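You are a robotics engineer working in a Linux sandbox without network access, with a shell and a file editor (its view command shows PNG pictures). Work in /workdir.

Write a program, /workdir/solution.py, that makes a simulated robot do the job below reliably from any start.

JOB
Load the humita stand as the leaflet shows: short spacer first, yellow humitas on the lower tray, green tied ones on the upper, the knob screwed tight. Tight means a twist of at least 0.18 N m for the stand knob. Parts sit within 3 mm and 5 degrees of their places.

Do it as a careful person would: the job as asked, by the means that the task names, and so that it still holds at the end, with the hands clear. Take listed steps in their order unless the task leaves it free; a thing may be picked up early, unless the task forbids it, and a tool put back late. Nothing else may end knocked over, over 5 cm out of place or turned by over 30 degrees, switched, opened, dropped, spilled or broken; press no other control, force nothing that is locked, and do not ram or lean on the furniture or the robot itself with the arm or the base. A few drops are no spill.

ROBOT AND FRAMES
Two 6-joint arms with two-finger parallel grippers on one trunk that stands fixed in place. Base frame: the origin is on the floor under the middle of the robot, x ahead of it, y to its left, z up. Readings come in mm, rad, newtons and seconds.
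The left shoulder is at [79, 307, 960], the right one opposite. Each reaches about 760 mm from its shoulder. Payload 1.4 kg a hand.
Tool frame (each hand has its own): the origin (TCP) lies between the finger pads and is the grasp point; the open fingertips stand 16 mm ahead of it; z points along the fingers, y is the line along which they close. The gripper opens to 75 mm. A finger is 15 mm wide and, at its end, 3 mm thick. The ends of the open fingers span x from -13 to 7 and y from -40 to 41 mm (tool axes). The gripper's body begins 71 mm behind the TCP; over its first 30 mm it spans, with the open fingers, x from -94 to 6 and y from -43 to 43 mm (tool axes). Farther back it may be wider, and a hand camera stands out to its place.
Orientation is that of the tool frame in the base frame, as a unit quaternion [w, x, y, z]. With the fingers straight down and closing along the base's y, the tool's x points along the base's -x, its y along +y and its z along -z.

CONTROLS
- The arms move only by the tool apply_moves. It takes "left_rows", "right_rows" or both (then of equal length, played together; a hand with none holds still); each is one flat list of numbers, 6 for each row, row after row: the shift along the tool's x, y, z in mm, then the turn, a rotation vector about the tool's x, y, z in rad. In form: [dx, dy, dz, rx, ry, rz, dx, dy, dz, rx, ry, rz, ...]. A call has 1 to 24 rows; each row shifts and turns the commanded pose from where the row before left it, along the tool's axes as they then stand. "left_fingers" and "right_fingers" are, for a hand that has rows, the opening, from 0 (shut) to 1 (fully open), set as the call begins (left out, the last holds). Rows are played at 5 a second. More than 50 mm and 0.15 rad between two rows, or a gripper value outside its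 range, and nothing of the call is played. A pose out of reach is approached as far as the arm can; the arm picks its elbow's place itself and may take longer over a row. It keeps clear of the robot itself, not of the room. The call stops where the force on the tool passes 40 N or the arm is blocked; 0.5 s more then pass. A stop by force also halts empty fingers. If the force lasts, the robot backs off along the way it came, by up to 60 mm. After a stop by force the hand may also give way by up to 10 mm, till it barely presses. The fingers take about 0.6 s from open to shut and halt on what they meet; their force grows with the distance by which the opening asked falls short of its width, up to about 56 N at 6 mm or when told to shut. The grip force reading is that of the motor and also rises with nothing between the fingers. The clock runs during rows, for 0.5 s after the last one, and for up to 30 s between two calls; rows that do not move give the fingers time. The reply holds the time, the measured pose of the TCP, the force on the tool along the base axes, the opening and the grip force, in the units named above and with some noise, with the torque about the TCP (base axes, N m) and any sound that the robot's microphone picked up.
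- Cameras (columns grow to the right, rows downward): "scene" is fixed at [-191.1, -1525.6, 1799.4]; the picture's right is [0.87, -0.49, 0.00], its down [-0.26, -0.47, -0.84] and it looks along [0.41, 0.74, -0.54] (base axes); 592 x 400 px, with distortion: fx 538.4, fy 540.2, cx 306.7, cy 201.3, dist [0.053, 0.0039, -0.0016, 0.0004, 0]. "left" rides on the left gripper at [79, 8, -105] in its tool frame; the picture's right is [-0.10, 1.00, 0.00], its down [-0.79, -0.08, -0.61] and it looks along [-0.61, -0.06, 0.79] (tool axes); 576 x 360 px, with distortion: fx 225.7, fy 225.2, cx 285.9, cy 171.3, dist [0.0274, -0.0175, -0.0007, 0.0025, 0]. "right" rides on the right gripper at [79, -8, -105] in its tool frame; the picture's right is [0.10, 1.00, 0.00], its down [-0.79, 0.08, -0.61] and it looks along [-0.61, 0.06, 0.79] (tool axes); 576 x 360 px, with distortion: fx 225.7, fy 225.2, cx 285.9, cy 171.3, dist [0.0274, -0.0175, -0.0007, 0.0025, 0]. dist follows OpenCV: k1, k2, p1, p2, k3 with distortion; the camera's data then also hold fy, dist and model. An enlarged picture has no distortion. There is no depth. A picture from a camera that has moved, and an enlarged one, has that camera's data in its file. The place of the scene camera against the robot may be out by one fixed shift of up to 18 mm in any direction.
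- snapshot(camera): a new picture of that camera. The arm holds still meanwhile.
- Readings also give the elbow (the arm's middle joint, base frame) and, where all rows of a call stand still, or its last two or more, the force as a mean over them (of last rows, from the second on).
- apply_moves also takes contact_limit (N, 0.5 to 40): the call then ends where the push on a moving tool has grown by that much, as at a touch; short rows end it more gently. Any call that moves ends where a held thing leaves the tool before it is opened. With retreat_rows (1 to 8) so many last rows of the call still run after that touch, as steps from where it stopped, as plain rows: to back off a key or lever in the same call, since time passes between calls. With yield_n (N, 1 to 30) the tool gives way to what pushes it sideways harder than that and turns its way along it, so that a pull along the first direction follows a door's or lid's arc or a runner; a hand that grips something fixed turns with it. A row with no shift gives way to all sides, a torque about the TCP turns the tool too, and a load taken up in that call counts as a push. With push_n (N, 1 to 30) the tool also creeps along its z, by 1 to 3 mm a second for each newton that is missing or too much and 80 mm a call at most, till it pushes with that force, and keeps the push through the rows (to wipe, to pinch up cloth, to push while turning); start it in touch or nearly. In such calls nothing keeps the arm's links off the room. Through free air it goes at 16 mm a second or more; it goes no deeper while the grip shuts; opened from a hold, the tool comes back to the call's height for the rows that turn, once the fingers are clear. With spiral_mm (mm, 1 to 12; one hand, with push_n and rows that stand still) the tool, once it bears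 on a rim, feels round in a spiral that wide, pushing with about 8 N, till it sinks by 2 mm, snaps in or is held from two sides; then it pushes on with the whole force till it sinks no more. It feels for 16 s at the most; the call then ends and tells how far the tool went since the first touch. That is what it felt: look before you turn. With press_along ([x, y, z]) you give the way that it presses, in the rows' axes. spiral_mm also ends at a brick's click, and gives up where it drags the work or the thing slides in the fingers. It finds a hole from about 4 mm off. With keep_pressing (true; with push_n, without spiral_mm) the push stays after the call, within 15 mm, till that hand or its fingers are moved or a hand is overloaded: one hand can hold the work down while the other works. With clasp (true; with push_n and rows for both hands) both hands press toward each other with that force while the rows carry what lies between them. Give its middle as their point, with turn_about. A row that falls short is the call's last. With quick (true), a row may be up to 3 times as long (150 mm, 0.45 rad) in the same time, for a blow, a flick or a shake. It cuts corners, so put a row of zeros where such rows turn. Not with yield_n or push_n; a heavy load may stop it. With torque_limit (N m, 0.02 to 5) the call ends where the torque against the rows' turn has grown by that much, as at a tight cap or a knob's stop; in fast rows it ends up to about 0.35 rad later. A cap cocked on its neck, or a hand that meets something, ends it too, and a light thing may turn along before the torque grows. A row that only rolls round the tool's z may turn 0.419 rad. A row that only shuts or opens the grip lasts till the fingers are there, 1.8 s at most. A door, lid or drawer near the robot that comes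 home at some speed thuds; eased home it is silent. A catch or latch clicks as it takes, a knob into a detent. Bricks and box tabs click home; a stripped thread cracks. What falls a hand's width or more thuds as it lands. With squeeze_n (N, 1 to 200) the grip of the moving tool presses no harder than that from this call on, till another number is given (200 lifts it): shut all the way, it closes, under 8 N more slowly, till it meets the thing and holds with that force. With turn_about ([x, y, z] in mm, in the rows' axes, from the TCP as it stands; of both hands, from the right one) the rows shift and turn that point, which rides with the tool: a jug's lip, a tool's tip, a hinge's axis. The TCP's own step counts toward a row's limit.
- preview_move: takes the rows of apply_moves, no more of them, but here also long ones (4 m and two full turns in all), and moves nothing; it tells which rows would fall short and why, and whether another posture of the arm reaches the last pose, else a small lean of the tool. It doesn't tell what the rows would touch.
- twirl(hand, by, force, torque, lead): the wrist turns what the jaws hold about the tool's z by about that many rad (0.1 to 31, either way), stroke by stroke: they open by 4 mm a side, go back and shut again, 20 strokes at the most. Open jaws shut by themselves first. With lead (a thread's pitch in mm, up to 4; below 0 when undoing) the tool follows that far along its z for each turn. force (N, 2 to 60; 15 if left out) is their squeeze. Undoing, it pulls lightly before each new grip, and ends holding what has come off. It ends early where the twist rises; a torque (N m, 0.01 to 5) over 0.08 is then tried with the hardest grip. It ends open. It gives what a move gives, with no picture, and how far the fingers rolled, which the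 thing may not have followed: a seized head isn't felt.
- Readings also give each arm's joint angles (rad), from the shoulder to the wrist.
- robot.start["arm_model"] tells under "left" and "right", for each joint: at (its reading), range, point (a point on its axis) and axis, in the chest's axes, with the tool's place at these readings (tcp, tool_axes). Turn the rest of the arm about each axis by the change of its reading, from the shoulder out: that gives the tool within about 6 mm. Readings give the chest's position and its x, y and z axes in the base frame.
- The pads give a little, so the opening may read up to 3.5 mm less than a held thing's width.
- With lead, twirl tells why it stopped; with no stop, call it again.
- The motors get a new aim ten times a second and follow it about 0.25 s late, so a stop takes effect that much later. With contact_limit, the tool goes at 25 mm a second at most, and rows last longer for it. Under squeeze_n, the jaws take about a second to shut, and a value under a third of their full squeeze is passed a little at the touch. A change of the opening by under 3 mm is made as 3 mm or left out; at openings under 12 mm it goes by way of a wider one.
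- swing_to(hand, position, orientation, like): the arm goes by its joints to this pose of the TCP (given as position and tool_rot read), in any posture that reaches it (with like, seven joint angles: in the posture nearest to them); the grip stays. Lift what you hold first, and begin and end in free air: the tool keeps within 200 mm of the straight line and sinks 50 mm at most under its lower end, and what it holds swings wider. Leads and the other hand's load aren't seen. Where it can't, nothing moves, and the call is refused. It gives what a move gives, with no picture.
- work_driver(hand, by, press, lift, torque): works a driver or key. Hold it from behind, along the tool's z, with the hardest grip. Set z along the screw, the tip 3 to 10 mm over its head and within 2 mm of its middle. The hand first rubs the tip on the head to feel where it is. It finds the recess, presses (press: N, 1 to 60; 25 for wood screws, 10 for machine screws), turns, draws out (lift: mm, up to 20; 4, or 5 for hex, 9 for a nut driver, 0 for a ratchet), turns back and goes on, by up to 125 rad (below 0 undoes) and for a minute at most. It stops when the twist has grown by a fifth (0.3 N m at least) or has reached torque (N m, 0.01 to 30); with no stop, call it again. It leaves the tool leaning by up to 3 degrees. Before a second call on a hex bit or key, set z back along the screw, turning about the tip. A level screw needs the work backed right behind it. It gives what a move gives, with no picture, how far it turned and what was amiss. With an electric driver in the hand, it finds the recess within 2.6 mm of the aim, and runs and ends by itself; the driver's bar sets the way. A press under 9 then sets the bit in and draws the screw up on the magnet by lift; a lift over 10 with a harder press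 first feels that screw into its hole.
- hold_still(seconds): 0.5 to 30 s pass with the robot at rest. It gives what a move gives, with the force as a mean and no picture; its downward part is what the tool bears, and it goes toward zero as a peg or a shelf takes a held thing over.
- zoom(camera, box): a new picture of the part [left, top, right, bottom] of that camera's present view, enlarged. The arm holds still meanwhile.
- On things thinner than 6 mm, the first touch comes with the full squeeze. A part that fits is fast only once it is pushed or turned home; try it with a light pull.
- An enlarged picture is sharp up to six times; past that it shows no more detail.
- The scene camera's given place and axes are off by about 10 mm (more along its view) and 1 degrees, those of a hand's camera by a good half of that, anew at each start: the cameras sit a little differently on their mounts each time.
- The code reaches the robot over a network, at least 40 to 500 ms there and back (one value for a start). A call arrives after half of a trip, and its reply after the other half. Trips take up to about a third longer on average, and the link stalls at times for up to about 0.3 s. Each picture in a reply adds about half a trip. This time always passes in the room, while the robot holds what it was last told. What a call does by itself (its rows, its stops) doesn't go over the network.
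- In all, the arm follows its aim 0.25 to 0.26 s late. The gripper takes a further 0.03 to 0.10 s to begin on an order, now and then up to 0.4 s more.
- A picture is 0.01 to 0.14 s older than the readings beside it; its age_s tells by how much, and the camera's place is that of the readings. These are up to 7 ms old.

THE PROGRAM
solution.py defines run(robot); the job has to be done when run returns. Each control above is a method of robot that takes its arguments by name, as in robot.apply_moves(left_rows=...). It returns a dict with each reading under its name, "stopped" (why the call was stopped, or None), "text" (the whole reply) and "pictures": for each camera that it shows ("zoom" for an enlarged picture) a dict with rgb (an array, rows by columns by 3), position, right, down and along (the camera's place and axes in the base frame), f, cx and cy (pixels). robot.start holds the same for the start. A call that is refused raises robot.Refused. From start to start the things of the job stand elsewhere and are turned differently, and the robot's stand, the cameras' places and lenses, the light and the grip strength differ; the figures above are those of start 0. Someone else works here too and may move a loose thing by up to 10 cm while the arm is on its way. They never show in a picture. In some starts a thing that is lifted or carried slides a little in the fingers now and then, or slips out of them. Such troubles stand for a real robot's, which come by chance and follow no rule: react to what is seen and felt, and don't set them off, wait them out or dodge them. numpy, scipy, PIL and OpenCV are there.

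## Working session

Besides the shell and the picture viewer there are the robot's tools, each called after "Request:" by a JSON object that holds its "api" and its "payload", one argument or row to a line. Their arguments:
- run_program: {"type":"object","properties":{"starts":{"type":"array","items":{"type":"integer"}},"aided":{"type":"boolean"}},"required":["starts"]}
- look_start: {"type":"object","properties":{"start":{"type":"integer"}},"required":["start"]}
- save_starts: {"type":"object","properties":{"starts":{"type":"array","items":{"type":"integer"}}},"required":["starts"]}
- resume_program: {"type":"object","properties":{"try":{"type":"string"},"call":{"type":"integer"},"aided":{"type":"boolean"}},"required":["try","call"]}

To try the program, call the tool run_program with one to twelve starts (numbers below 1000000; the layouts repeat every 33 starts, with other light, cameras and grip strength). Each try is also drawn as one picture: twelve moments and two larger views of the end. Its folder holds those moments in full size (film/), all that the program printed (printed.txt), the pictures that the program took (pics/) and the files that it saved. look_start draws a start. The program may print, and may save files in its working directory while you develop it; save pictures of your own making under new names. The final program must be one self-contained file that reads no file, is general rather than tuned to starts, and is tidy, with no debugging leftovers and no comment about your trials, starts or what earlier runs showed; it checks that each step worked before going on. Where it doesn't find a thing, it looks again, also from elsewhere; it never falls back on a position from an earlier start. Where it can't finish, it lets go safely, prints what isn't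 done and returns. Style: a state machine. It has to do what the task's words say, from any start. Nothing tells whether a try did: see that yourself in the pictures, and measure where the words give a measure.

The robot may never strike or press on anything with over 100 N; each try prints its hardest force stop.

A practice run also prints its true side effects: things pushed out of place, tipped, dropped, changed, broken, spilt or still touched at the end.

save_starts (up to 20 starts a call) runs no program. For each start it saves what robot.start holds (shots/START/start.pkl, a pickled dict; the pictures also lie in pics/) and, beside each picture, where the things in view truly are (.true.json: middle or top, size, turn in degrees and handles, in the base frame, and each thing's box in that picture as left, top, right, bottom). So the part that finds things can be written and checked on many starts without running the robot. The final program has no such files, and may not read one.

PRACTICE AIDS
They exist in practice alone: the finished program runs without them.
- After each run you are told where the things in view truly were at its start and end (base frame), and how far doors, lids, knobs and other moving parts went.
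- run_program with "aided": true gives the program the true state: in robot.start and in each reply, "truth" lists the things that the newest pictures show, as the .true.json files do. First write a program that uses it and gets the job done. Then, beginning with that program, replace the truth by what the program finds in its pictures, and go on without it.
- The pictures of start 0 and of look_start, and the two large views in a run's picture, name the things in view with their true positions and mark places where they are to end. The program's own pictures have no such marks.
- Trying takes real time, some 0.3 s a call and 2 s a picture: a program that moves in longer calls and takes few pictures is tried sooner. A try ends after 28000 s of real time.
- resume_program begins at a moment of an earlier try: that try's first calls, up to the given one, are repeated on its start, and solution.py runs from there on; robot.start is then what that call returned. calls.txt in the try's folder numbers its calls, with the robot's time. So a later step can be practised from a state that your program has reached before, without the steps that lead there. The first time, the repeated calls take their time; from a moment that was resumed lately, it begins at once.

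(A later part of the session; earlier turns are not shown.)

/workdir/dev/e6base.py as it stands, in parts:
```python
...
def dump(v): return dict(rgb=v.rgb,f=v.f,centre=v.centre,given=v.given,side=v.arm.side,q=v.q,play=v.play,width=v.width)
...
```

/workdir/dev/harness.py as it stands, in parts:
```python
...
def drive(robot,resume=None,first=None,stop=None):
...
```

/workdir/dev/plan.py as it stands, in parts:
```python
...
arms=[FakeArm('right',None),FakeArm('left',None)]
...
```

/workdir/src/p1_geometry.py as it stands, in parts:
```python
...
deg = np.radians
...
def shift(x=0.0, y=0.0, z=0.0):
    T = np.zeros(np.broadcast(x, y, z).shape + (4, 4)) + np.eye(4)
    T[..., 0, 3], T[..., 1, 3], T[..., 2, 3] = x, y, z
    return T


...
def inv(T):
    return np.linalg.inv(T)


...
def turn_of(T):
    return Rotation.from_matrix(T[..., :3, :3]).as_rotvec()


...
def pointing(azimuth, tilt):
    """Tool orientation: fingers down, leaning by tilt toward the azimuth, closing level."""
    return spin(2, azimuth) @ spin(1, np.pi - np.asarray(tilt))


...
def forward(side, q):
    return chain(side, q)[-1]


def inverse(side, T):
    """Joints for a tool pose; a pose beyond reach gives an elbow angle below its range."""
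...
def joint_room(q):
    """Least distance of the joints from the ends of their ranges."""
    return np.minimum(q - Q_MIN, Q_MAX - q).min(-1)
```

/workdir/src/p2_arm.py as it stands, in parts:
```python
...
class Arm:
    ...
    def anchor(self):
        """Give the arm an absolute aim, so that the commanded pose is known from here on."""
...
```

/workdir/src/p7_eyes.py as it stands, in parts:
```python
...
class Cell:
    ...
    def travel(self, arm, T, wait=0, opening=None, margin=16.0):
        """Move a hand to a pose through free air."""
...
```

```bash
cd /workdir; cat src/p7* src/p8* src/p9*
```

```text
# ---------------------------------------------------------------- two arms at one table

def rest_joints(side):
    return np.array([0.7 * SIGN[side], -0.15, 1.85, 1.2, 0, 0])


class Cell:
    """The arms and the world that they share; one arm works while the other rests out of its way."""

    def __init__(self, robot):
        self.robot, self.world = robot, World()
        self.arms = [Arm(robot, 'right'), Arm(robot, 'left')]
        self.active = None

    def spread_arms(self):
        for arm in self.arms:
            arm.follow([rest_joints(arm.side)], opening=8)

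    def park(self):
        if self.active:
            arm = self.active
            self.travel(arm, arm.cal.tool(rest_joints(arm.side)))
            self.active = None

    def travel(self, arm, T, wait=0, opening=None, margin=16.0):
        """Move a hand to a pose through free air."""
        if self.active is not arm:
            self.park()
            self.active = arm
        if opening is not None and opening > arm.opening:
            arm.opening = opening
        for _ in range(3):
            why = arm.follow(self.world.route(arm, T, margin), 130 if arm.held else 220, wait, opening=opening)
            arm.check_hold()
            if not why:
                return
            if 'out of reach' not in why:
                break
        raise Trouble('the %s arm was stopped on its way: %s' % (arm.side, why))


# ---------------------------------------------------------------- finding and measuring things

COUNTS = {'board': 2, 'tray': 2, 'foot': 1, 'yellow humita': 4, 'green humita': 4, 'knob': 1, 'long spacer': 1,
          'short spacer': 1}
TABLE_REGION = (150, -780), (960, 780)
HALF_PICTURES = ([0, 0, 320, 200], [256, 0, 576, 200])
# Hand poses for pictures of the whole table: x, y (outward), z, azimuth (outward) and tilt in degrees.
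OVERVIEW = [(300, 430, 1000, 10, 3), (430, 410, 1010, 5, 22), (440, 140, 1010, -15, 22), (300, 130, 1000, -15, 3)]


def surroundings(thing, margin):
    return apply(thing.pose, np.vstack([thing.rim(0, margin), thing.rim(min(thing.height, 36), margin)]))


class Eyes:
    """Everything that is done with the hands' cameras."""

    def __init__(self, cell):
        self.cell, self.world = cell, cell.world
        self.calibrator = Calibrator(cell.arms)

    def overview(self, arm, x, y, z, azimuth, tilt):
        s = SIGN[arm.side]
        self.cell.travel(arm, shift(x, y * s, z) @ pointing(deg(azimuth * s), deg(tilt)), wait=3, opening=8)
        views = [View(arm.robot.zoom(camera=arm.side, box=box)['pictures']['zoom'], arm) for box in HALF_PICTURES]
        arm.samples += views
        arm.table_colour = table_colour(arm.samples[:8])
        return views

    def sight_tray(self, arm, guess):
        """Add a picture of a tray on the table to the calibration."""
        calibrator = self.calibrator
        known = sum(s[0].arm is arm for s in calibrator.sightings)
        away = [norm(T[:2, 3] - guess[:2, 3]) for T, _ in calibrator.markers]
        marker = int(np.argmin(away)) if min(away, default=NEVER) < 200 else None
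        if marker is not None:
            guess = upright(*guess[:3, 3], yaw_of(calibrator.markers[marker][0]))
        view = photograph(arm, apply(guess, ring(160 if known < 3 else 135)))
        T, count = find_tray(view, guess, span=60 if known < 3 else 24)
        if T is not None:
            calibrator.add(view, calibrator.add_marker(T, True) if marker is None else marker, T, count)
            calibrator.solve()

    def calibrate_roughly(self):
        """Look over the table, and use each tray that shows on the way to calibrate the arms."""
        views = []
        for arm in self.cell.arms:
            for place in OVERVIEW:
                views += self.overview(arm, *place)
                for x, y, _, likeness in TopView(views[-2:], *TABLE_REGION, 4.0).candidates('tray', 1, 2):
                    if likeness > 0.6 and norm(views[-1].eye - (x, y, TABLE)) < 680:
                        self.sight_tray(arm, upright(x, y, TABLE))
        return views

    def sighting_poses(self, arm, count):
        """Postures, as unlike as can be, from which a tray shows well; each with that tray's pose."""
        trays = np.array([T for T, _ in self.calibrator.markers])
        r, bearing, z, azimuth, tilt = grid(
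            np.arange(300, 620, 50), deg(np.arange(-45, 61, 15)) * -SIGN[arm.side],
            (830, 900, 980) if self.world.of('foot') else (950, 1000), deg(np.arange(-90, 91, 30)), deg([-10, 10, 28, 45]))
        x, y, _ = shoulder(arm.side)
        poses = shift(x + r * np.cos(bearing), y + r * np.sin(bearing), z) @ pointing(bearing + azimuth, tilt)
        cameras = poses @ arm.cal.mount
        p = apply(inv(cameras), trays[:, :3, 3])
        far, u, v = norm(p, axis=2), p[..., 0] / p[..., 2], p[..., 1] / p[..., 2]
        shows = ((p[..., 2] > 0) & (abs(u) < 0.8) & (v > -0.55) & (v < 0.3 * abs(u) - 0.05) & (far > 170) & (far < 560)
                 & ((cameras[:, 2, 3, None] - TABLE) / far > 0.48))
        good = np.nonzero(shows.any(1) & (joint_room(arm.cal.joints(poses)) > 0.12))[0]
        good = good[self.world.clearance(arm, poses[good], 10) > 45]
        poses, which = poses[good], np.where(shows, far, np.inf).argmin(1)[good]
        q = arm.cal.joints(poses)
        features = np.c_[q * (1.5, 1.5, 1.2, 1, 1, 0.7), which]
        picks = [norm(features - features.mean(0), axis=1).argmin()]
        while len(picks) < count:
            picks.append(norm(features[:, None] - features[picks], axis=2).min(1).argmax())
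        order = [picks.pop(0)]
        while picks:
            order.append(picks.pop(norm(q[picks] - q[order[-1]], axis=1).argmin()))
        return [(poses[k], trays[which[k]]) for k in order]

    def calibrate(self, arm, count=10):
        for T, tray in self.sighting_poses(arm, count):
            self.cell.travel(arm, T, wait=3, opening=8, margin=30)
            self.sight_tray(arm, tray)

    def take_stock(self, views):
        """Find, in pictures of the whole table, all things that are not on the stand. Returns the kinds missing."""
        world = self.world
        for view in views:
            view.update()
        top = TopView(views, *TABLE_REGION)
        if not any(t.fitted for t in world.things):
            world.corners, world.things = top.table_outline(), []
        world.things = [t for t in world.things if t.fitted or t.kind == 'board']
        for kind, count in COUNTS.items():
            world.things += [t for t, _ in find_things(world, top, kind, count - len(world.of(kind)))]
        if not any(t.fitted for t in world.things):
            world.back = max([t.xy[0] + SHAPES[t.kind][0][2] for t in world.things] + [520])
        return [kind for kind, count in COUNTS.items() if len(world.of(kind)) < count]

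    def survey(self):
        arms = sorted(self.cell.arms, key=lambda arm: arm is not self.cell.active)
        return self.take_stock([v for arm in arms for place in OVERVIEW for v in self.overview(arm, *place)])

    def face(self, arm, point, distance, steep, turn=0.0, without=(), spread=15.0, opening=None):
        """Bring the camera to where it sees a point well."""
        T, cost = self.world.viewpoint(arm, point, distance, deg(steep), deg(turn), without, spread)
        if cost > 100:
            raise Trouble('no place from which to look')
        self.cell.travel(arm, T, wait=3, opening=opening)

    def remeasure(self, thing, views, reach=7.0):
        """A thing's pose by these pictures, or None if they don't show it about where it is thought to be."""
        if thing.kind == 'tray':
            T, _ = find_tray(views[0], thing.pose, span=24, least=30)
            return T if T is None else upright(*T[:2, 3], thing.pose[2, 3], yaw_of(T))
        T, borne_out = measure(self.world, views, thing.kind, *thing.xy, yaw_of(thing.pose), reach)
        return T if borne_out > 0.5 else None

    def locate(self, arm, thing, opening):
        """Measure a loose thing from near by; returns the picture."""
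        big = thing.kind in ('tray', 'foot')
        self.face(arm, apply(thing.pose, (0, 0, 10)), 250 if big else 190, 58, without=[thing], opening=opening)
        view = photograph(arm, surroundings(thing, 16))
        T = self.remeasure(thing, [view])
        if T is None:
            raise Trouble('the %s is not where it was' % thing.kind)
        thing.pose = T
        return view

    def locate_rod(self, arm, foot, stack, whole_turn=False):
        """Measure the rod's top from two sides; stack is the height up to which parts cover the rod."""
        views = []
        for turn in (-35, 35):
            self.face(arm, apply(foot.pose, (0, 0, 134)), 160, 35, turn, self.world.on_stand(), 8)
            views.append(photograph(arm, apply(foot.pose, np.vstack([ring(14, 104), ring(14, 152)]))))
        yaws = deg(np.arange(-45, 45, 1.5) if whole_turn else np.arange(-9, 9.1, 1))
        T, clarity = find_rod(views, foot.pose, max(108, stack), yaws, 4.0)
        print('rod', (T - foot.pose)[:3, 3], np.degrees(wrap(yaw_of(T) - yaw_of(foot.pose))), clarity)
        if clarity < 25:
            raise Trouble('the rod is not where it was')
        foot.pose = upright(*T[:2, 3], TABLE, yaw_of(T))
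        return views


# ---------------------------------------------------------------- taking and placing things

class Hands:
    """Everything that is done with the grippers."""

    def __init__(self, cell, eyes):
        self.cell, self.eyes, self.world = cell, eyes, cell.world

    def take(self, arm, thing, grasp):
        """Pick a thing up."""
        world, grip = self.world, GRIPS[thing.kind]
        wide, close = openings(thing.kind)
        views = [self.eyes.locate(arm, thing, wide)]
        T = level(thing.pose) @ grasp
        costs = [crowding_cost(world.changed([thing]), arm, T, opening) for opening in (wide, close)]
        opening = wide if costs[0] < costs[1] + 0.7 else close
        hover = world.raised(arm, T, T[2, 3] + thing.height - grip.corner + 14)
        self.cell.travel(arm, hover, wait=2, opening=opening)
        views.append(photograph(arm, surroundings(thing, 16)))
        print(' hover', (self.eyes.remeasure(thing, views[1:], 4) is not None) and (self.eyes.remeasure(thing, views[1:], 4) - thing.pose)[:3, 3])
        arm.glide(T, 50, wait=1)
        ok = arm.settle(T, level=1.5, height=1.2, turn=deg(1.5), point=PINCH)
        print(' at grasp', ok, (inv(T) @ arm.tool)[:3, 3], np.degrees(turn_of(inv(T) @ arm.tool)))
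        arm.rest(2, opening=0, squeeze_n=grip.squeeze)
        print(' width', arm.width, arm.reply[arm.side + '_finger_force'])
        frame = level(thing.pose)
        frame[:2, 3] += arm.tool[:2, 1] * -apply(inv(arm.tool), frame[:3, 3] + (0, 0, grip.corner + 8))[1]
        if thing.kind in HUMITAS + ('foot',):
            across = np.arctan2(arm.tool[1, 1], arm.tool[0, 1])
            frame = frame @ spin(2, wrap(across - yaw_of(frame), np.pi / 2))
        thing.grasp = inv(frame) @ arm.tool
        arm.held, arm.weight = thing, grip.weight
        arm.check_hold()

    def lift(self, arm):
        arm.glide(self.world.raised(arm, arm.tool, arm.tool[2, 3] + 25), 50, wait=2)
        arm.check_hold()
        self.inspect(arm)

    def slide(self, arm, target):
        """Slide the held foot over the table, bearing most of its weight."""
        foot = arm.held
        arm.glide(arm.tool, wait=2)
        for attempt in range(4):
            now = arm.tool @ inv(foot.grasp)
            way = (target - now)[:3, 3] * (1, 1, 0)
            print(' slide', way, now[2, 3], np.degrees(turn_of(inv(target) @ now)), arm.width, arm.force)
            if norm(way) < 3 and abs(wrap(yaw_of(target) - yaw_of(now))) < deg(5):
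                break
            arm.push = way / norm(way) * (0.6 + 0.5 * attempt)
            arm.glide(target @ foot.grasp, 45, wait=1)
            arm.check_hold()
        arm.weight, arm.push = 0.0, np.zeros(3)
        arm.glide(arm.tool, wait=2)
        at = arm.tool @ inv(foot.grasp)
        self.let_go(arm, upright(*at[:2, 3], TABLE, yaw_of(at)), 65)

    def inspect(self, arm):
        thing = arm.held
        thing.pose = arm.tool @ inv(thing.grasp)
        view = photograph(arm, surroundings(thing, 10) if thing.kind != 'foot' else None)
        if thing.kind == 'tray':
            T, n = find_tray(view, thing.pose, least=25)
            if T is not None:
                print(' in hand', n, (inv(thing.pose) @ T)[:3, 3], np.degrees(turn_of(inv(thing.pose) @ T)))
                thing.grasp = inv(T) @ view.tool

    def let_go(self, arm, at, rise):
        """Open the fingers and lift the hand off what it held."""
        thing = arm.held
        arm.rest(2, opening=openings(thing.kind)[1] + 2)
        print(' released', arm.reply.get('sound'), [k for k in arm.reply if 'sound' in k or 'hear' in k])
        thing.pose, thing.grasp = at, None
        arm.held, arm.weight = None, 0.0
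        arm.glide(self.world.raised(arm, arm.tool, arm.tool[2, 3] + rise), 70)

    def put(self, arm, target):
        """Set the held thing down."""
        thing = arm.held
        grip = GRIPS[thing.kind]
        T = target @ thing.grasp
        self.cell.travel(arm, self.world.raised(arm, T, T[2, 3] + 30), wait=2)
        self.inspect(arm)
        T = shift(z=4 if thing.kind in HUMITAS else 1.2) @ target @ thing.grasp
        centre = apply(inv(thing.grasp), (0, 0, 5))
        arm.glide(shift(z=6) @ T, 50, wait=1)
        ok = arm.settle(shift(z=6) @ T, level=1.0, height=3, point=centre)
        arm.glide(T, 30, wait=1)
        ok = ok, arm.settle(T, level=1.2, height=1.2, point=centre, tries=3)
        print(' at put', ok, (arm.tool @ inv(thing.grasp))[:3, 3] - target[:3, 3])
        if grip.weight > 2:
            arm.weight = 0.0
            arm.glide(shift(z=-1.5) @ arm.tool, 20, wait=1)
        at = arm.tool @ inv(thing.grasp)
        self.let_go(arm, upright(*at[:2, 3], target[2, 3], yaw_of(at)), thing.height - grip.corner + 14)

    def thread(self, arm, seat):
        """Lower the held spacer or tray onto the rod."""
        thing = arm.held
        T = over_rod(seat) @ thing.grasp
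        self.cell.travel(arm, shift(z=6) @ T, wait=2)
        self.inspect(arm)
        T = over_rod(seat) @ thing.grasp
        mouth = inv(thing.grasp)[:3, 3]
        arm.glide(T, 30, wait=1)
        ok = arm.settle(T, level=0.7, height=3, turn=deg(0.7), point=mouth)
        print(' over rod', ok, (arm.tool @ inv(thing.grasp))[:3, 3] - over_rod(seat)[:3, 3], arm.force)
        photograph(arm, apply(seat @ shift(z=TABLE - seat[2, 3]), np.vstack([ring(25, 120), ring(25, 185)])))
        self.lower(arm, seat, release_pose(thing.kind, shift(z=1.5) @ seat, thing.grasp)[2, 3])
        self.let_go(arm, seat, TABLE + ROD_TOP + 25 - arm.tool[2, 3])

    def lower(self, arm, seat, end):
        thing = arm.held

        def at(z):
            return shift(z=z - seat[2, 3]) @ seat @ thing.grasp

        def height():
            now = arm.tool @ inv(thing.grasp)
            print('  down', round(z - TABLE), now[:3, 3] - (*seat[:2, 3], z), np.degrees(turn_of(now @ inv(seat))), arm.force)
            return now[2, 3]

        for z in np.maximum([TABLE + 134, TABLE + 118, TABLE + 95, TABLE + 70, 0], end):
            arm.glide(at(z), 25, wait=1)
            for force in (1.5, 2.5, 3.5):
                if height() < z + 5:
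                    break
                self.wiggle(arm, at(z), force, force)
            else:
                if height() > z + 5:
                    raise Trouble('stuck')
            if z == end:
                break

    def wiggle(self, arm, T, down, sideways):
        """Press down, and to and fro across the rod."""
        q, commands = arm.cal.joints(T), []
        for a in deg([0, 180, 60, 240, 120, 300]):
            arm.push = np.array([sideways * np.cos(a), sideways * np.sin(a), -down])
            commands += [q + arm.sag(q)] * 2
        arm.push = np.zeros(3)
        arm.send(commands + [q + arm.sag(q)], 1)


# ---------------------------------------------------------------- the job

class Job:
    """The state machine: each state is a method that returns the next one."""

    def __init__(self, robot):
        self.cell = Cell(robot)
        self.world, self.arms = self.cell.world, self.cell.arms
        self.eyes = Eyes(self.cell)
        self.hands = Hands(self.cell, self.eyes)
        self.plan = None

    def calibrate(self):
        self.cell.spread_arms()
        print('missing', self.eyes.take_stock(self.eyes.calibrate_roughly()), len(self.eyes.calibrator.sightings))
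        for arm in self.arms[::-1]:
            self.eyes.calibrate(arm)
        print('rms', np.sqrt((self.eyes.calibrator.solve() ** 2).mean()), len(self.eyes.calibrator.sightings))
        return self.survey

    def survey(self):
        missing = self.eyes.survey()
        if missing:
            raise Trouble('cannot find: ' + ', '.join(missing))
        return self.choose_spot

    def choose_spot(self):
        self.plan = Plan(self.world, self.arms, choose_spot(self.world, self.arms))
        return self.place_foot

    def place_foot(self):
        transfer, arrives = self.plan.placing_foot()
        show(transfer, arrives)
        self.hands.take(transfer.arm, transfer.thing, transfer.grasp)
        if not arrives:
            self.hands.lift(transfer.arm)
            self.hands.put(transfer.arm, transfer.target)
            return self.place_foot
        self.hands.slide(transfer.arm, transfer.target)
        foot = transfer.thing
        self.eyes.locate(transfer.arm, foot, None)
        self.eyes.locate_rod(transfer.arm, foot, 0, whole_turn=True)
        if abs(wrap(yaw_of(foot.pose) - yaw_of(self.plan.spot), np.pi / 2)) > deg(10):
            return self.place_foot
        foot.fitted, self.plan.spot = True, foot.pose
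        return self.load

    def load(self):
        step = self.plan.step()
        if step == len(STEPS) - 1:
            return None
        transfer, arrives = self.plan.loading()
        show(transfer, arrives)
        arm, thing, target = transfer.arm, transfer.thing, transfer.target
        foot, = self.world.of('foot')
        on_rod = arrives and thing.kind not in HUMITAS
        if on_rod:
            self.eyes.locate_rod(arm, foot, STEPS[step][1])
            target, self.plan.spot = foot.pose @ inv(self.plan.spot) @ target, foot.pose
        elif arrives:
            tray = max((t for t in self.world.of('tray') if t.fitted), key=lambda t: t.pose[2, 3])
            self.eyes.face(arm, target[:3, 3], 230, 55, without=[tray])
            T, n = find_tray(photograph(arm, surroundings(tray, 5)), tray.pose, least=25)
            print('tray', n, T is not None and ((inv(tray.pose) @ T)[:3, 3], np.degrees(turn_of(inv(tray.pose) @ T))))
            if T is not None:
                target, tray.pose = level(T) @ inv(tray.pose) @ target, level(T)
        self.hands.take(arm, thing, transfer.grasp)
        self.hands.lift(arm)
        if on_rod:
            self.hands.thread(arm, target)
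        else:
            self.hands.put(arm, target)
        thing.fitted = arrives
        return self.load
```

```bash
cd /workdir; cat dev/harness.py dev/lib.py dev/v.py dev/build.sh dev/pl.sh dev/plan.py; ls runs
```

```text
# ======== practice harness
import pickle,time,traceback,io,os,glob,zlib
np.set_printoptions(precision=1,suppress=True,linewidth=200)
TRACE=[]
NAMES={'steamer stand foot':'foot','steamer tray':'tray','short spacer':'short spacer','long spacer':'long spacer','stand knob':'knob','cheese humita':'yellow humita','sweet humita':'green humita','cheese humita board':'board','sweet humita board':'board'}
class Spy:
    def __init__(s,robot): s.r=robot; s.n=0; s.start=robot.start; s.Refused=robot.Refused; s.clock=0; s.truth=None; s.last=None
    def __getattr__(s,name):
        f=getattr(s.r,name)
        def call(**k):
            s.n+=1
            rep=f(**k); s.last=rep
            s.clock=rep.get('clock',s.clock)
            if rep.get('truth'): s.truth=rep['truth']
            odd={a:b for a,b in rep.items() if not a.startswith(('left_','right_','chest','stops so','stopped in')) and 'joints allow' not in a and a not in('clock','text','pictures','truth') and b}
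            if odd: print('   [%d %s]'%(s.n,name),odd)
            return rep
        return call
class Pk(pickle.Pickler):
    def persistent_id(s,o):
        if isinstance(o,Spy): return ('robot',)
        if isinstance(o,type) and globals().get(o.__name__) is o and o.__module__==__name__: return ('class',o.__name__)
        if isinstance(o,dict) and 'steel' in o and 'covered' in o: return ('empty',)
        if isinstance(o,dict) and 'text' in o and 'pictures' in o: return ('value',{k:v for k,v in o.items() if k!='pictures'})
        if isinstance(o,np.ndarray) and o.ndim==3 and o.dtype==np.uint8: return ('jpg',cv2.imencode('.jpg',o,[1,97])[1].tobytes())
class Un(pickle.Unpickler):
    def persistent_load(s,p):
        if p[0]=='jpg': return cv2.imdecode(np.frombuffer(p[1],'u1'),1)
        return s.robot if p[0]=='robot' else globals()[p[1]] if p[0]=='class' else {} if p[0]=='empty' else p[1]
def restore(path,robot=None):
    u=Un(open(path,'rb')); u.robot=robot; return u.load()
def show(t,arrives):
    T=t.target@t.grasp
    print('== %s%s %s tilt %.0f cost %.1f from'%('' if arrives else 'aside ',t.thing.kind,t.arm.side,np.degrees(lean(t.grasp)),t.cost),t.thing.pose[:3,3],'to',t.target[:3,3],'yaw %.0f'%np.degrees(yaw_of(t.target)))
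VLOG=[]
_init=View.__init__
def _logged(s,picture,arm=None):
    _init(s,picture,arm)
    if arm:
        import sys
        who=[];f=sys._getframe(1)
        while f and len(who)<5:
            if not f.f_code.co_name.startswith(('<','photograph','run','drive')): who.append(f.f_code.co_name)
            f=f.f_back
        h=arm.held
        VLOG.append(dict(n=arm.robot.n,who=who,jpg=cv2.imencode('.jpg',s.rgb,[1,97])[1].tobytes(),f=s.f,centre=s.centre,given=s.given,side=arm.side,q=s.q,play=s.play,width=s.width,cal=arm.cal.x,colour=arm.table_colour,
            held=h and (h.kind,h.grasp.copy()),things=[(t.kind,t.pose.copy(),t.fitted) for t in JOB.world.things],truth=arm.robot.truth))
View.__init__=_logged
_print=print
LOGF=[]
def print(*a,**k):
    line=' '.join(('%.2f'%x if isinstance(x,(float,np.floating)) else str(x)) for x in a)
    if not LOGF: LOGF.append(open('log.txt','w'))
    LOGF[0].write(line+'\n'); LOGF[0].flush()
def resync(job,robot):
    for arm in job.arms:
        try: arm.read(robot.start)
        except Exception as e: pass
        arm.anchored=False
def drive(robot,resume=None,first=None,stop=None):
    global JOB
    spy=Spy(robot)
    if resume:
        d=restore(glob.glob('/workdir/runs/'+resume)[0],spy); JOB=d['job']; spy.n=d['n']; spy.start=d['start']; spy.first=robot.start; state=getattr(JOB,d['state'])
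    else:
        JOB=Job(spy); state=JOB.calibrate
    job=JOB
    try:
        if first: state=first(job) 
        while state:
            Pk(open('ck_%04d.pkl'%spy.n,'wb')).dump(dict(job=job,n=spy.n,state=state.__name__,start={'pictures':{k:{a:b for a,b in v.items() if a!='rgb'} for k,v in spy.start['pictures'].items()}}))
            print('#### call %d t=%.0f %s'%(spy.n,spy.clock,state.__name__))
            if stop and stop(job,state): break
            state=job.advance(state) if hasattr(job,'advance') else state()
        Pk(open('end_%04d.pkl'%spy.n,'wb')).dump(dict(job=job,n=spy.n,state='load',start={'pictures':{k:{a:b for a,b in v.items() if a!='rgb'} for k,v in spy.start['pictures'].items()}}))
    except Exception:
        print(traceback.format_exc()[-900:])
    finally:
        pickle.dump(VLOG,open('views.pkl','wb'))
        print('#### end call %d t=%.0f'%(spy.n,spy.clock))
import glob,pickle,sys,json,time
for _f in sorted(glob.glob('/workdir/src/p*.py')): exec(compile(open(_f).read(),_f,'exec'))
np.set_printoptions(precision=2,suppress=True,linewidth=170)
def save(im,name='s.png'): cv2.imwrite('/workdir/dev/'+name,np.ascontiguousarray(im[:,:,::-1]))
def gridded(v,plane,xs,ys,cell,step=10,lab=2):
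    im=v.flatten(v.rgb,plane,np.arange(*xs,cell),np.arange(*ys,cell)); ov=im.copy()
    for x in range(int(np.ceil(xs[0]/step))*step,xs[1],step):
        u=int(round((x-xs[0])/cell)); cv2.line(ov,(u,0),(u,im.shape[0]),(255,255,0) if x else (255,0,0),1)
        if x%(lab*step)==0: cv2.putText(im,str(x),(u+2,12),0,.4,(255,255,0),1); cv2.putText(ov,str(x),(u+2,12),0,.4,(255,255,0),1)
    for y in range(int(np.ceil(ys[0]/step))*step,ys[1],step):
        u=int(round((y-ys[0])/cell)); cv2.line(ov,(0,u),(im.shape[1],u),(255,255,0) if y else (255,0,0),1)
        if y%(lab*step)==0: cv2.putText(im,str(y),(2,u-2),0,.4,(255,255,0),1); cv2.putText(ov,str(y),(2,u-2),0,.4,(255,255,0),1)
    return cv2.addWeighted(im,.72,ov,.28,0)
class FakeArm:
    def __init__(s,side,x): s.side=side; s.cal=Calibration(side,x)
def undump(d,arms):
    v=View.__new__(View); v.rgb=d['rgb']; v.f=d['f']; v.centre=d['centre']; v.size=np.array(v.rgb.shape[1::-1]); v.given=d['given']; v.arm=arms[d['side']]; v.q=d['q']; v.play=d['play']; v.width=d['width']; v.layers={}; v.update(); return v
def loadrun(name):
    D=pickle.load(open(f'/workdir/runs/{name}/log.pkl','rb')); D['arms']={s:FakeArm(s,x) for s,x in D['cal'].items()}
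    D['views']=[(l[0],undump(l[1],D['arms']))+tuple(l[2:]) for l in D['log']]
    for a in D['arms'].values(): a.table_colour=table_colour([v[1] for v in D['views'] if v[0]=='survey' and v[1].arm is a])
    tt=np.array([T[:2,3] for k,T in D['truth'] if k=='tray']); mm=np.array([m[0][:2,3] for m in D['markers']])
    if len(mm)==2:
        tt=tt[np.argsort(tt[:,1])]; mm=mm[np.argsort(mm[:,1])]; ang=lambda p:np.arctan2(*(p[1]-p[0])[::-1])
        D['fix']=shift(*mm.mean(0))@spin(2,ang(mm)-ang(tt))@shift(*-tt.mean(0))
    return D
def draw(v,T,clouds,im=None,col=(255,0,0),scale=1):
    im=cv2.resize(v.rgb,None,fx=scale,fy=scale,interpolation=cv2.INTER_CUBIC) if im is None else im
    for c in clouds:
        for p in (v.project(outline(v,apply(T,c),90)[0])+.5)*scale-.5: cv2.circle(im,(int(p[0]*8),int(p[1]*8)),5,col,-1,cv2.LINE_AA,3)
    return im
def tile(ims,cols,w,h,labels=None):
    out=[]
    for i,im in enumerate(ims):
        s=min(w/im.shape[1],h/im.shape[0]); im=cv2.resize(im,None,fx=s,fy=s,interpolation=cv2.INTER_CUBIC if s>1 else cv2.INTER_AREA)
        if im.ndim==2: im=np.dstack([im]*3)
        c=np.zeros((h,w,3),np.uint8); c[:im.shape[0],:im.shape[1]]=im[:h,:w]
        if labels: cv2.putText(c,str(labels[i]),(3,13),0,0.42,(255,255,0),1)
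        out.append(c)
    while len(out)%cols: out.append(np.zeros((h,w,3),np.uint8))
    return np.vstack([np.hstack(out[i:i+cols]) for i in range(0,len(out),cols)])
def views(run):
    run=sorted(glob.glob(f'/workdir/runs/{run}*'))[0]; out=[]
    for d in pickle.load(open(run+'/views.pkl','rb')):
        a=FakeArm(d['side'],d['cal']); a.table_colour=d['colour']
        d['rgb']=cv2.imdecode(np.frombuffer(d['jpg'],'u1'),1)
        v=undump(d,{d['side']:a}); v.n=d['n']; v.who=d['who']; v.held=d['held']; v.truth=d['truth']
        v.world=World()
        for k,T,f in d['things']:
            t=Thing(k,T); t.fitted=f; v.world.things.append(t)
        out.append(v)
    return out
FULL={k:[c for c,_,_ in p] for k,p in OUTLINES.items()}
for k,h in (('short spacer',22),('long spacer',36)): FULL[k]=FULL[k]+[np.vstack([ring(12,0),ring(12,h)])]
FULL['foot']=FULL['foot']+[np.vstack([ring(4,130),ring(4,144),ring(3,146)])]
FULL['tray']=FULL['tray']+[np.vstack([ring(13.5,3),ring(13.5,30)])]
def overlay(v,scale=1):
    im=cv2.resize(v.rgb,None,fx=scale,fy=scale,interpolation=cv2.INTER_CUBIC)
    held=v.held and v.tool@inv(v.held[1])
    for t in v.world.things:
        if t.kind!='board' and v.depth(apply(t.pose,t.rim())).min()>20 and not (v.held and t.kind==v.held[0] and norm(t.xy-held[:2,3])<15): draw(v,t.pose,FULL[t.kind],im,(255,0,0),scale)
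    if v.held and v.held[0]!='foot': draw(v,held,FULL[v.held[0]],im,(0,255,255),scale)
    for s in(1,-1):
        for p in (v.project(apply(v.tool,finger_points(v.width,s)[:5]))+.5)*scale-.5: cv2.circle(im,(int(p[0]),int(p[1])),2,(255,255,0),-1)
    return im
exec(open('/workdir/dev/lib.py').read())
V=[v for v in views(sys.argv[1]) if any(int(a.split('-')[0])<=v.n<=int(a.split('-')[-1]) or a in v.who for a in sys.argv[3:] if a[0].isdigit()) or any(a in v.who[:1] for a in sys.argv[3:])]
cols=int(sys.argv[2]); w=min(576,1440//cols)
save(tile([overlay(v) for v in V],cols,w,w*5//8,[f'{v.n} {v.arm.side[0]} '+'<'.join(v.who[:2]) for v in V]))
#!/bin/bash
cd /workdir; cat src/p[1-9]* dev/harness.py > solution.py
if [ -f "$1" ]; then cat $1 >> solution.py; else echo "def run(robot): drive(robot${1:+,$1})" >> solution.py; fi
python -m py_compile solution.py && rm -rf __pycache__
export OMP_NUM_THREADS=1 OPENBLAS_NUM_THREADS=1; cd /workdir; (timeout 550 python dev/plan.py $1 $(seq 0 16) > dev/pl1.txt 2>&1 &  timeout 550 python dev/plan.py $1 $(seq 17 32) > dev/pl2.txt 2>&1; wait); cat dev/pl1.txt dev/pl2.txt | python -c "
import sys,re
best={}
for l in sys.stdin:
    m=re.match(r'(.*?s) (.*)',l[l.index(' n '):]) if ' n ' in l else None
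    if not m: print(l.rstrip()); continue
    big=[w for w in m.group(2).split() if ':' in w and float(w.split(':')[1])>1.5]
    c=float(l.split('cost ')[1].split()[0]); k=int(l.split()[0])
    if k not in best or c<best[k][0]: best[k]=(c,l[:l.index(' n ')]+m.group(1)+' '+' '.join(big)+(l[l.index('!'):].strip() if '!' in l else ''))
for k in range(33): print(best.get(k,(0,'%d none'%k))[1])
"
exec(open('/workdir/dev/lib.py').read())
sys.path.insert(0,'/workdir/dev')
import geo
NAMES={'steamer stand foot':'foot','steamer tray':'tray','short spacer':'short spacer','long spacer':'long spacer','stand knob':'knob','cheese humita':'yellow humita','sweet humita':'green humita','cheese humita board':'board','sweet humita board':'board'}
def world_of(s):
    W=World()
    for t in geo.truth(s):
        W.things.append(Thing(NAMES[t['name']],upright(*t['centre'][:2],max(740,t['centre'][2]-t['size'][2]/2),deg(t['yaw']))))
    for t in W.things:
        t.pose[2,3]=W.support(t.kind,t.pose)[0]
    W.back=max(t.xy[0]+SHAPES[t.kind][0][2] for t in W.things)
    B=np.mean([b.xy for b in W.of('board')],0)
    W.corners=np.array([(B[0]-92,B[1]-640),(B[0]+650,B[1]-640),(B[0]+650,B[1]+640),(B[0]-92,B[1]+640)])
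    return W
arms=[FakeArm('right',None),FakeArm('left',None)]
def short(tr):
    if isinstance(tr,str): return '!'+tr
    t,f=tr
    return f"{'' if f else '~'}{t.thing.kind[:2]}{t.arm.side[0].upper()}{np.degrees(lean(t.grasp)):.0f}:{t.cost:.1f}"
if __name__=='__main__':
  for s in map(int,sys.argv[2:]):
    W=world_of(s)
    for k,spot in enumerate(itertools.islice(stand_spots(W,arms),int(sys.argv[1]))):
        TRACE=[]; t0=time.time(); c=rehearse(W,arms,spot,130)
        print(s,spot[:2,3],'r %.0f'%min(norm(spot[:2,3]-shoulder(a.side)[:2]) for a in arms),'cost %.0f'%c,'n',len(TRACE),'%.1fs'%(time.time()-t0),' '.join(map(short,TRACE)),flush=True)
002_start1
004_start3
005_start22
006_start22
007_start22
007_start32
007_start55
008_start22
009_start10
010_start53
010_start7
011_start7
012_start7
013_start7
014_start13
014_start24
014_start46
015_start22
015_start45
016_start12
016_start22
017_start22
018_start22
019_start22
```

```bash
cd /workdir; ls runs/018_start22 runs/018_start22/film | head -60; cat runs/018_start22/log.txt; ls shots/22; cat shots/22/*/*scene.true.json 2>/dev/null | head -50
```

```text
runs/018_start22:
calls.txt
ck_0107.pkl
ck_0132.pkl
ck_0159.pkl
ck_0191.pkl
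film
film.png
log.txt
pics
printed.txt
solution.py
views.pkl

runs/018_start22/film:
00_0s.png
01_20s.png
02_39s.png
03_67s.png
04_92s.png
05_115s.png
06_149s.png
07_199s.png
08_234s.png
09_277s.png
10_329s.png
11_384s.png
#### call 107 t=0 choose_spot
#### call 107 t=0 place_foot
== foot left tilt 45 cost 0.1 from [543.4 -69.1 739.8] to [ 506. -120.  740.] yaw -21
 hover False
 at grasp True [-0.9  0.1 -0.5] [ 0.  -0.   0.1]
 width 13.20 56.10
 slide [-40.  -50.4  -0. ] 740.51 [-0.   0.  21.5] 13.20 [-8.4  9.2  0. ]
 slide [-7.6  1.8 -0. ] 744.66 [-0.2 -1.3  0.5] 9.80 [ 6.9 -6.5 -7. ]
 slide [-4.7  3.3 -0. ] 743.12 [-0.4 -1.   0.1] 9.80 [ 1.8 -1.3 -2.6]
 slide [-4.8  3.5 -0. ] 743.13 [-0.4 -1.   0.1] 9.80 [ 3.8 -2.5 -3. ]
 released None []
rod [ 1.1 -0.7  0.1] -0.33 67.95
#### call 132 t=238 load
== short spacer right tilt 40 cost 0.0 from [249.  -22.5 739.3] to [ 505.3 -121.7  750. ] yaw -37
rod [-2.   1.9  0.3] -0.41 76.07
 hover [-0.6 -0.7 -0. ]
 at grasp True [-1.6 -0.4 -0.1] [0.  0.2 0.1]
 width 24.10 28.70
 over rod True [-0.   0.3 -1.2] [ 4.4  1.4 -1.6]
  down 134 [-0.4 -1.3 -1.5] [-0.   0.1 -0. ] [-0.4  0.8  1.7]
  down 118 [ 0.2 -1.3 -0.2] [ 0.   0.  -0.1] [ 1.7 -0.3  2.5]
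  down 95 [-0.9 -0.3 -1.5] [-0.2  0.4  0.1] [-0.4 -0.9  2.1]
  down 70 [-0.3  0.2 -0.3] [-0.1  0.2  0.1] [ 0.2 -0.6  3.1]
  down 50 [-0.1  0.3  1. ] [-0.1  0.1  0.1] [ 0.5 -0.6  2.2]
 released None []
#### call 159 t=293 load
== tray left tilt 45 cost 0.0 from [519.9 248.2 740.4] to [ 503.2 -119.8  772. ] yaw -22
rod [ 1.7 -1.5 -0. ] 0.88 69.10
 hover [-0.9  0.8  0. ]
 at grasp True [-1.2  0.4  0.2] [ 0.2 -0.1  0.1]
 width 26.40 56.50
 in hand 108 [-0.7 -0.1  0.1] [-0.1 -0.3 -0.2]
 in hand 118 [-0.3 -0.2 -0.1] [-0. -0.  0.]
 over rod False [ 0.3  0.5 -5. ] [ 6.2 -6.6 -3.1]
  down 134 [-1.2  1.8 -3.7] [0.8 0.5 0.1] [ 1.9 -0.9 -0.7]
  down 118 [-0.5  1.6 -6.3] [0.8 0.5 0.1] [-0.8  0.3 -1.5]
  down 95 [-0.1  1.9 -5. ] [0.8 0.6 0.2] [ 1.  -0.2 -1.2]
  down 70 [-1.   0.8 -5.3] [0.5 0.3 0. ] [ 2.1 -1.3 -0.8]
  down 41 [-0.4  1.  -2.4] [0.4 0.3 0.1] [0.2 0.7 0.5]
 released None []
#### call 191 t=355 load
== yellow humita right tilt 30 cost 0.3 from [288.1  71.4 746. ] to [ 574.4 -148.3  775.3] yaw 69
tray 106 (array([-1.7,  0.7,  4.4]), array([-0.1,  0. , -0.1]))
 hover [-2.3  0.4  0.4]
   [199 apply_moves] {'right hand out of reach, approached as far as the arm can': "row 1 (row 1: the arm would meet the robot's body; short by 19.0 mm and 0.035 rad)"}
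   [200 apply_moves] {'right hand out of reach, approached as far as the arm can': "row 1 (row 1: the arm would meet the robot's body; short by 43.0 mm and 0.017 rad)"}
   [201 apply_moves] {'right hand out of reach, approached as far as the arm can': "row 1 (row 1: the arm would meet the robot's body; short by 45.0 mm and 0.017 rad)"}
   [202 apply_moves] {'right hand out of reach, approached as far as the arm can': "row 1 (row 1: the arm would meet the robot's body; short by 43.0 mm and 0.017 rad)"}
   [203 apply_moves] {'right hand out of reach, approached as far as the arm can': "row 1 (row 1: the arm would meet the robot's body; short by 21.0 mm and 0.017 rad)"}
   [204 apply_moves] {'right hand out of reach, approached as far as the arm can': "row 1 (row 1: the arm would meet the robot's body; short by 22.0 mm and 0.017 rad)"}
   [205 apply_moves] {'right hand out of reach, approached as far as the arm can': "row 1 (row 1: the arm would meet the robot's body; short by 24.0 mm and 0.017 rad)"}
 at grasp False [-15.4  -1.1 -28.6] [-0.2  0.3 -0.2]
 width 0.10 0.10
Traceback (most recent call last):
  File "solution.py", line 1903, in drive
    state=job.advance(state) if hasattr(job,'advance') else state()
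                                                            ~~~~~^^
  File "solution.py", line 1820, in load
    self.hands.take(arm, thing, transfer.grasp)
    ~~~~~~~~~~~~~~~^^^^^^^^^^^^^^^^^^^^^^^^^^^^
  File "solution.py", line 1642, in take
    arm.check_hold()
    ~~~~~~~~~~~~~~^^
  File "solution.py", line 383, in check_hold
    raise Trouble('the %s is not in the hand' % self.held.kind)
<run_path>.Trouble: the yellow humita is not in the hand

#### end call 206 t=384
pics
start.pkl
{"time_s": 0.0, "things": [{"name": "steamer stand foot", "centre": [548.0, -72.0, 813.0], "size": [140.0, 140.0, 146.0], "yaw": 150.0, "tilt": 0, "foot_top_z": [740.0, 886.0], "box": [332, 132, 388, 200]}, {"name": "short spacer", "centre": [254.0, -23.0, 751.0], "size": [25.0, 24.0, 22.0], "yaw": 80.0, "tilt": 0, "foot_top_z": [740.0, 762.0], "box": [237, 160, 248, 173]}, {"name": "steamer tray", "centre": [527.0, 245.0, 755.0], "size": [238.0, 238.0, 30.0], "yaw": -94.0, "tilt": 0, "foot_top_z": [740.0, 770.0], "box": [301, 81, 380, 131]}, {"name": "cheese humita", "centre": [295.0, 71.0, 758.0], "size": [90.0, 44.0, 25.0], "yaw": -159.0, "tilt": 0, "foot_top_z": [746.0, 771.0], "box": [242, 131, 278, 151]}, {"name": "cheese humita", "centre": [312.0, 156.0, 758.0], "size": [90.0, 44.0, 25.0], "yaw": -4.0, "tilt": 0, "foot_top_z": [746.0, 771.0], "box": [251, 114, 284, 128]}, {"name": "cheese humita", "centre": [266.0, 251.0, 758.0], "size": [90.0, 44.0, 25.0], "yaw": -79.0, "tilt": 0, "foot_top_z": [746.0, 771.0], "box": [244, 91, 262, 114]}, {"name": "cheese humita", "centre": [353.0, 452.0, 752.0], "size": [90.0, 44.0, 25.0], "yaw": 68.0, "tilt": 0, "foot_top_z": [740.0, 765.0], "box": [272, 58, 293, 78]}, {"name": "long spacer", "centre": [416.0, 0.0, 758.0], "size": [25.0, 24.0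, 36.0], "yaw": 42.0, "tilt": 0, "foot_top_z": [740.0, 776.0], "box": [301, 148, 311, 165]}, {"name": "steamer tray", "centre": [536.0, -333.0, 755.0], "size": [238.0, 238.0, 30.0], "yaw": -89.0, "tilt": 0, "foot_top_z": [740.0, 770.0], "box": [312, 223, 428, 323]}, {"name": "sweet humita", "centre": [346.0, -123.0, 758.0], "size": [90.0, 44.0, 25.0], "yaw": -64.0, "tilt": 0, "foot_top_z": [746.0, 771.0], "box": [263, 178, 294, 210]}, {"name": "sweet humita", "centre": [349.0, -256.0, 758.0], "size": [90.0, 44.0, 25.0], "yaw": -160.0, "tilt": 0, "foot_top_z": [746.0, 771.0], "box": [256, 223, 300, 252]}, {"name": "sweet humita", "centre": [304.0, -515.0, 752.0], "size": [90.0, 44.0, 25.0], "yaw": 12.0, "tilt": 0, "foot_top_z": [740.0, 765.0], "box": [224, 342, 278, 378]}, {"name": "sweet humita", "centre": [286.0, -374.0, 758.0], "size": [90.0, 44.0, 25.0], "yaw": 73.0, "tilt": 0, "foot_top_z": [746.0, 771.0], "box": [227, 265, 263, 310]}, {"name": "stand knob", "centre": [431.0, 75.0, 756.0], "size": [36.0, 36.0, 33.0], "yaw": -166.0, "tilt": 0, "foot_top_z": [740.0, 773.0], "box": [303, 130, 317, 146]}, {"name": "cheese humita board", "centre": [312.0, 195.0, 743.0], "size": [320.0, 105.0, 6.0], "yaw": -90.0, "tilt": 0, "foot_top_z": [740.0, 746.0], "box": [246, 85, 286, 154]}, {"name": "sweet humita board", "centre": [333.0, -270.0, 743.0], "size": [320.0, 105.0, 6.0], "yaw": -91.0, "tilt": 0, "foot_top_z": [740.0, 746.0], "box": [240, 191, 295, 316]}]}
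```

View /workdir/start0/pics/000_scene.png

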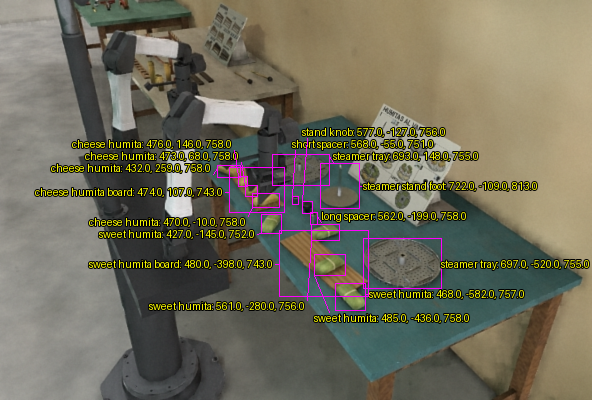

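```bash
cd /workdir; cat dev/x.py; cat runs/019_start22/log.txt | head -70; cat dev/geo.py
```

```text
def first(job):
    for a in job.arms: a.push=np.zeros(3)
    arm=job.arms[0]; job.cell.travel(arm,shift(400,-200,1000)@pointing(0,.2),wait=2); arm.anchor()
    C=forward('right',arm.command); import re
    for y in (-300,-100,60,-520):
      for z,az,t in ((765,0,0),(765,0,-15),(765,0,30),(765,0,45),(765,70,0),(765,70,30),(765,-70,10),(765,45,15),(900,0,0),(900,0,45),(940,0,60)):
        A=shift(430,y,z)@pointing(deg(az),deg(t))
        if joint_room(inverse('right',A))<-.1: continue
        P=[C,A]+[shift(-10*k)@A for k in range(1,24)]
        M=[inv(a)@b for a,b in zip(P,P[1:])]
        r=arm.robot.r.preview_move(right_rows=np.round([np.r_[m[:3,3],turn_of(m)] for m in M],6).ravel().tolist())
        m=re.search(r"row (\d+)[^;]*;[^.]*\.?\d*[^.]*",r['text'])
        if y==-300 and z==765 and t==0 and az==0: print(r['text'][:700])
        txt=r['text']; 
        rows=[int(x) for x in re.findall(r"row (\d+): the arm would meet the robot",txt)]
        if not rows: print(y,z,az,t,'--',txt[:120].replace('\n',' ')); continue
        T=P[min(rows)]; S=arm_spheres('right',T,75); g=[gaps(S[k:k+1],[(75,0,0,130,455,0,893)])[0] for k in range(len(S))]
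        print(y,z,az,t,'x',T[0,3],'gap %.0f'%min(g),'sphere',int(np.argmin(g)),'of',len(S))
def run(robot): drive(robot,'016_start22/ck_0107.pkl',first)
right hand would fall short: row 24 (row 24: the arm would meet the robot's body; short by 6.0 mm and 0.0 rad; no clear posture reaches the last pose from here; it does with the tool turned by [-0.192, 0.192, 0.0] rad about the base axes)
-300 765 0 0 x 200.00 gap -26 sphere 102 of 110
-300 765 0 -15 -- every row is in reach
-300 765 0 30 x 310.00 gap -52 sphere 102 of 110
-300 765 0 45 x 320.00 gap -53 sphere 102 of 110
-300 765 70 0 -- every row is in reach
-300 765 70 30 x 210.00 gap -65 sphere 36 of 110
-300 765 -70 10 x 210.00 gap -58 sphere 76 of 110
-300 765 45 15 x 250.00 gap -52 sphere 102 of 110
-300 900 0 0 x 200.00 gap -9 sphere 0 of 110
-300 900 0 45 x 280.00 gap 10 sphere 102 of 110
-300 940 0 60 x 280.00 gap 11 sphere 102 of 110
-100 765 0 0 -- every row is in reach
-100 765 0 -15 -- every row is in reach
-100 765 0 30 x 310.00 gap -52 sphere 102 of 110
-100 765 0 45 x 320.00 gap -53 sphere 102 of 110
-100 765 70 0 -- every row is in reach
-100 765 70 30 x 210.00 gap -65 sphere 36 of 110
-100 765 -70 10 -- right hand would fall short: row 22, 23, 24 (row 22: joint 6 at its end (1 is at the shoulder); short by 5.0 mm and 0.0 
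-100 765 45 15 x 250.00 gap -52 sphere 102 of 110
-100 900 0 0 -- every row is in reach
-100 900 0 45 -- every row is in reach
-100 940 0 60 -- every row is in reach
60 765 0 30 x 310.00 gap -52 sphere 102 of 110
60 765 0 45 x 310.00 gap -63 sphere 102 of 110
60 765 70 30 x 210.00 gap -65 sphere 36 of 110
60 765 -70 10 -- right hand would fall short: row 8, 9, 10, 11, 12, 13, 14, 15, 16, 17, 18, 19, 20, 21, 22, 23, 24 (row 8: joint 6 at its
60 765 45 15 x 250.00 gap -52 sphere 102 of 110
60 900 0 45 -- every row is in reach
60 940 0 60 -- every row is in reach
-520 765 0 0 -- every row is in reach
-520 765 0 -15 -- every row is in reach
-520 765 0 30 -- every row is in reach
-520 765 0 45 -- every row is in reach
-520 765 70 0 -- right hand would fall short: row 24 (row 24: joint 6 at its end (1 is at the shoulder); short by 5.0 mm and 0.0 rad; no 
-520 765 70 30 -- right hand would fall short: row 11, 12, 13, 14, 15, 16, 17, 18, 19, 20, 21, 22, 23, 24 (row 11: joint 6 at its end (1 i
-520 765 -70 10 x 210.00 gap -43 sphere 102 of 110
-520 765 45 15 -- every row is in reach
-520 900 0 0 -- every row is in reach
-520 900 0 45 -- every row is in reach
-520 940 0 60 -- every row is in reach
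#### end call 110 t=181
import pickle,json,numpy as np
np.set_printoptions(precision=2,suppress=True,linewidth=160)
def truth(s):
    T={}
    for c in ('scene','left','right'):
        for t in json.load(open(f'/workdir/shots/{s}/pics/000_{c}.true.json'))['things']:
            T[(t['name'],tuple(t['centre']))]=t
    return list(T.values())
def load(s): return pickle.load(open(f'/workdir/shots/{s}/start.pkl','rb'))
if __name__=='__main__':
  for s in (0,1,7,12):
    d=load(s)
    for side in('left','right'):
        m=d['arm_model'][side]; P=np.array(m['point']);A=np.array(m['axis']);R=np.array(m['tool_axes']).T;t=np.array(m['tcp'])
        M=np.array([A[5],-A[6]]).T; k=np.linalg.lstsq(M,P[6]-P[5],rcond=None)[0]; W=P[5]+k[0]*A[5]
        u=P[3]-P[1]; f=P[4]-P[3]; w=W-P[4]; rad=(P[1]-P[0])*[1,1,0]; rad/=np.linalg.norm(rad)
        ang=lambda v: np.arctan2(v@rad,v[2])
        print(s,side,P[0],np.linalg.norm((P[1]-P[0])[:2]).round(2),P[1][2],np.array([np.linalg.norm(x) for x in (u,f,w)]),'W in tool',R.T@(W-t),'ang',np.array([ang(u)-m['at'][1],ang(f)-ang(u)-m['at'][3],(ang(w)-ang(f)-m['at'][4]+np.pi)%(2*np.pi)-np.pi])*100,R.T@A[6])
  for s in range(33):
    T=truth(s)
    rr=lambda c:min(np.hypot(c[0]-60,c[1]-300),np.hypot(c[0]-60,c[1]+300))
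    g=lambda n:[int(rr(t['centre'])) for t in T if t['name']==n]
    B=sorted([t for t in T if 'board' in t['name']],key=lambda t:t['centre'][1])
    print(s,'foot',g('steamer stand foot'),'tray',g('steamer tray'),'sp',g('short spacer'),g('long spacer'),'knob',g('stand knob'),'hum',max(g('cheese humita')),max(g('sweet humita')),'boards x',B[0]['centre'][0],B[1]['centre'][0],'gap',B[0]['centre'][1]+160,B[1]['centre'][1]-160,'maxtilt',max(t['tilt'] for t in T))
```

```bash
cd /workdir; cat > dev/x.py <<'EOF'
def first(job):
    for a in job.arms: a.push=np.zeros(3)
    arm=job.arms[0]; job.cell.travel(arm,shift(400,-200,1000)@pointing(0,.2),wait=2); arm.anchor()
    C=forward('right',arm.command); import re
    rng=np.random.default_rng(0); out=[]
    while len(out)<500:
        y=rng.uniform(-600,300); z=rng.choice([755,765,780,800,830,860,890,930,980]); az=rng.uniform(-100,110); t=rng.uniform(-20,60)
        A=shift(400,y,z)@pointing(deg(az),deg(t))
        P=[C,A]+[shift(-10*k)@A for k in range(1,24)]
        room=joint_room(inverse('right',np.array(P)))
        if room[1]<0 or room[16]<0: continue
        M=[inv(a)@b for a,b in zip(P,P[1:])]
        try: r=arm.robot.r.preview_move(right_rows=np.round([np.r_[m[:3,3],turn_of(m)] for m in M],6).ravel().tolist())
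        except robot_.Refused as e: continue
        out.append((np.array(P),r['text'],(y,z,az,t)))
    pickle.dump(out,open('probe.pkl','wb'))
def run(robot):
    global robot_; robot_=robot
    drive(robot,'016_start22/ck_0107.pkl',first)
EOF
dev/build.sh dev/x.py
```

```text
(no output)
```

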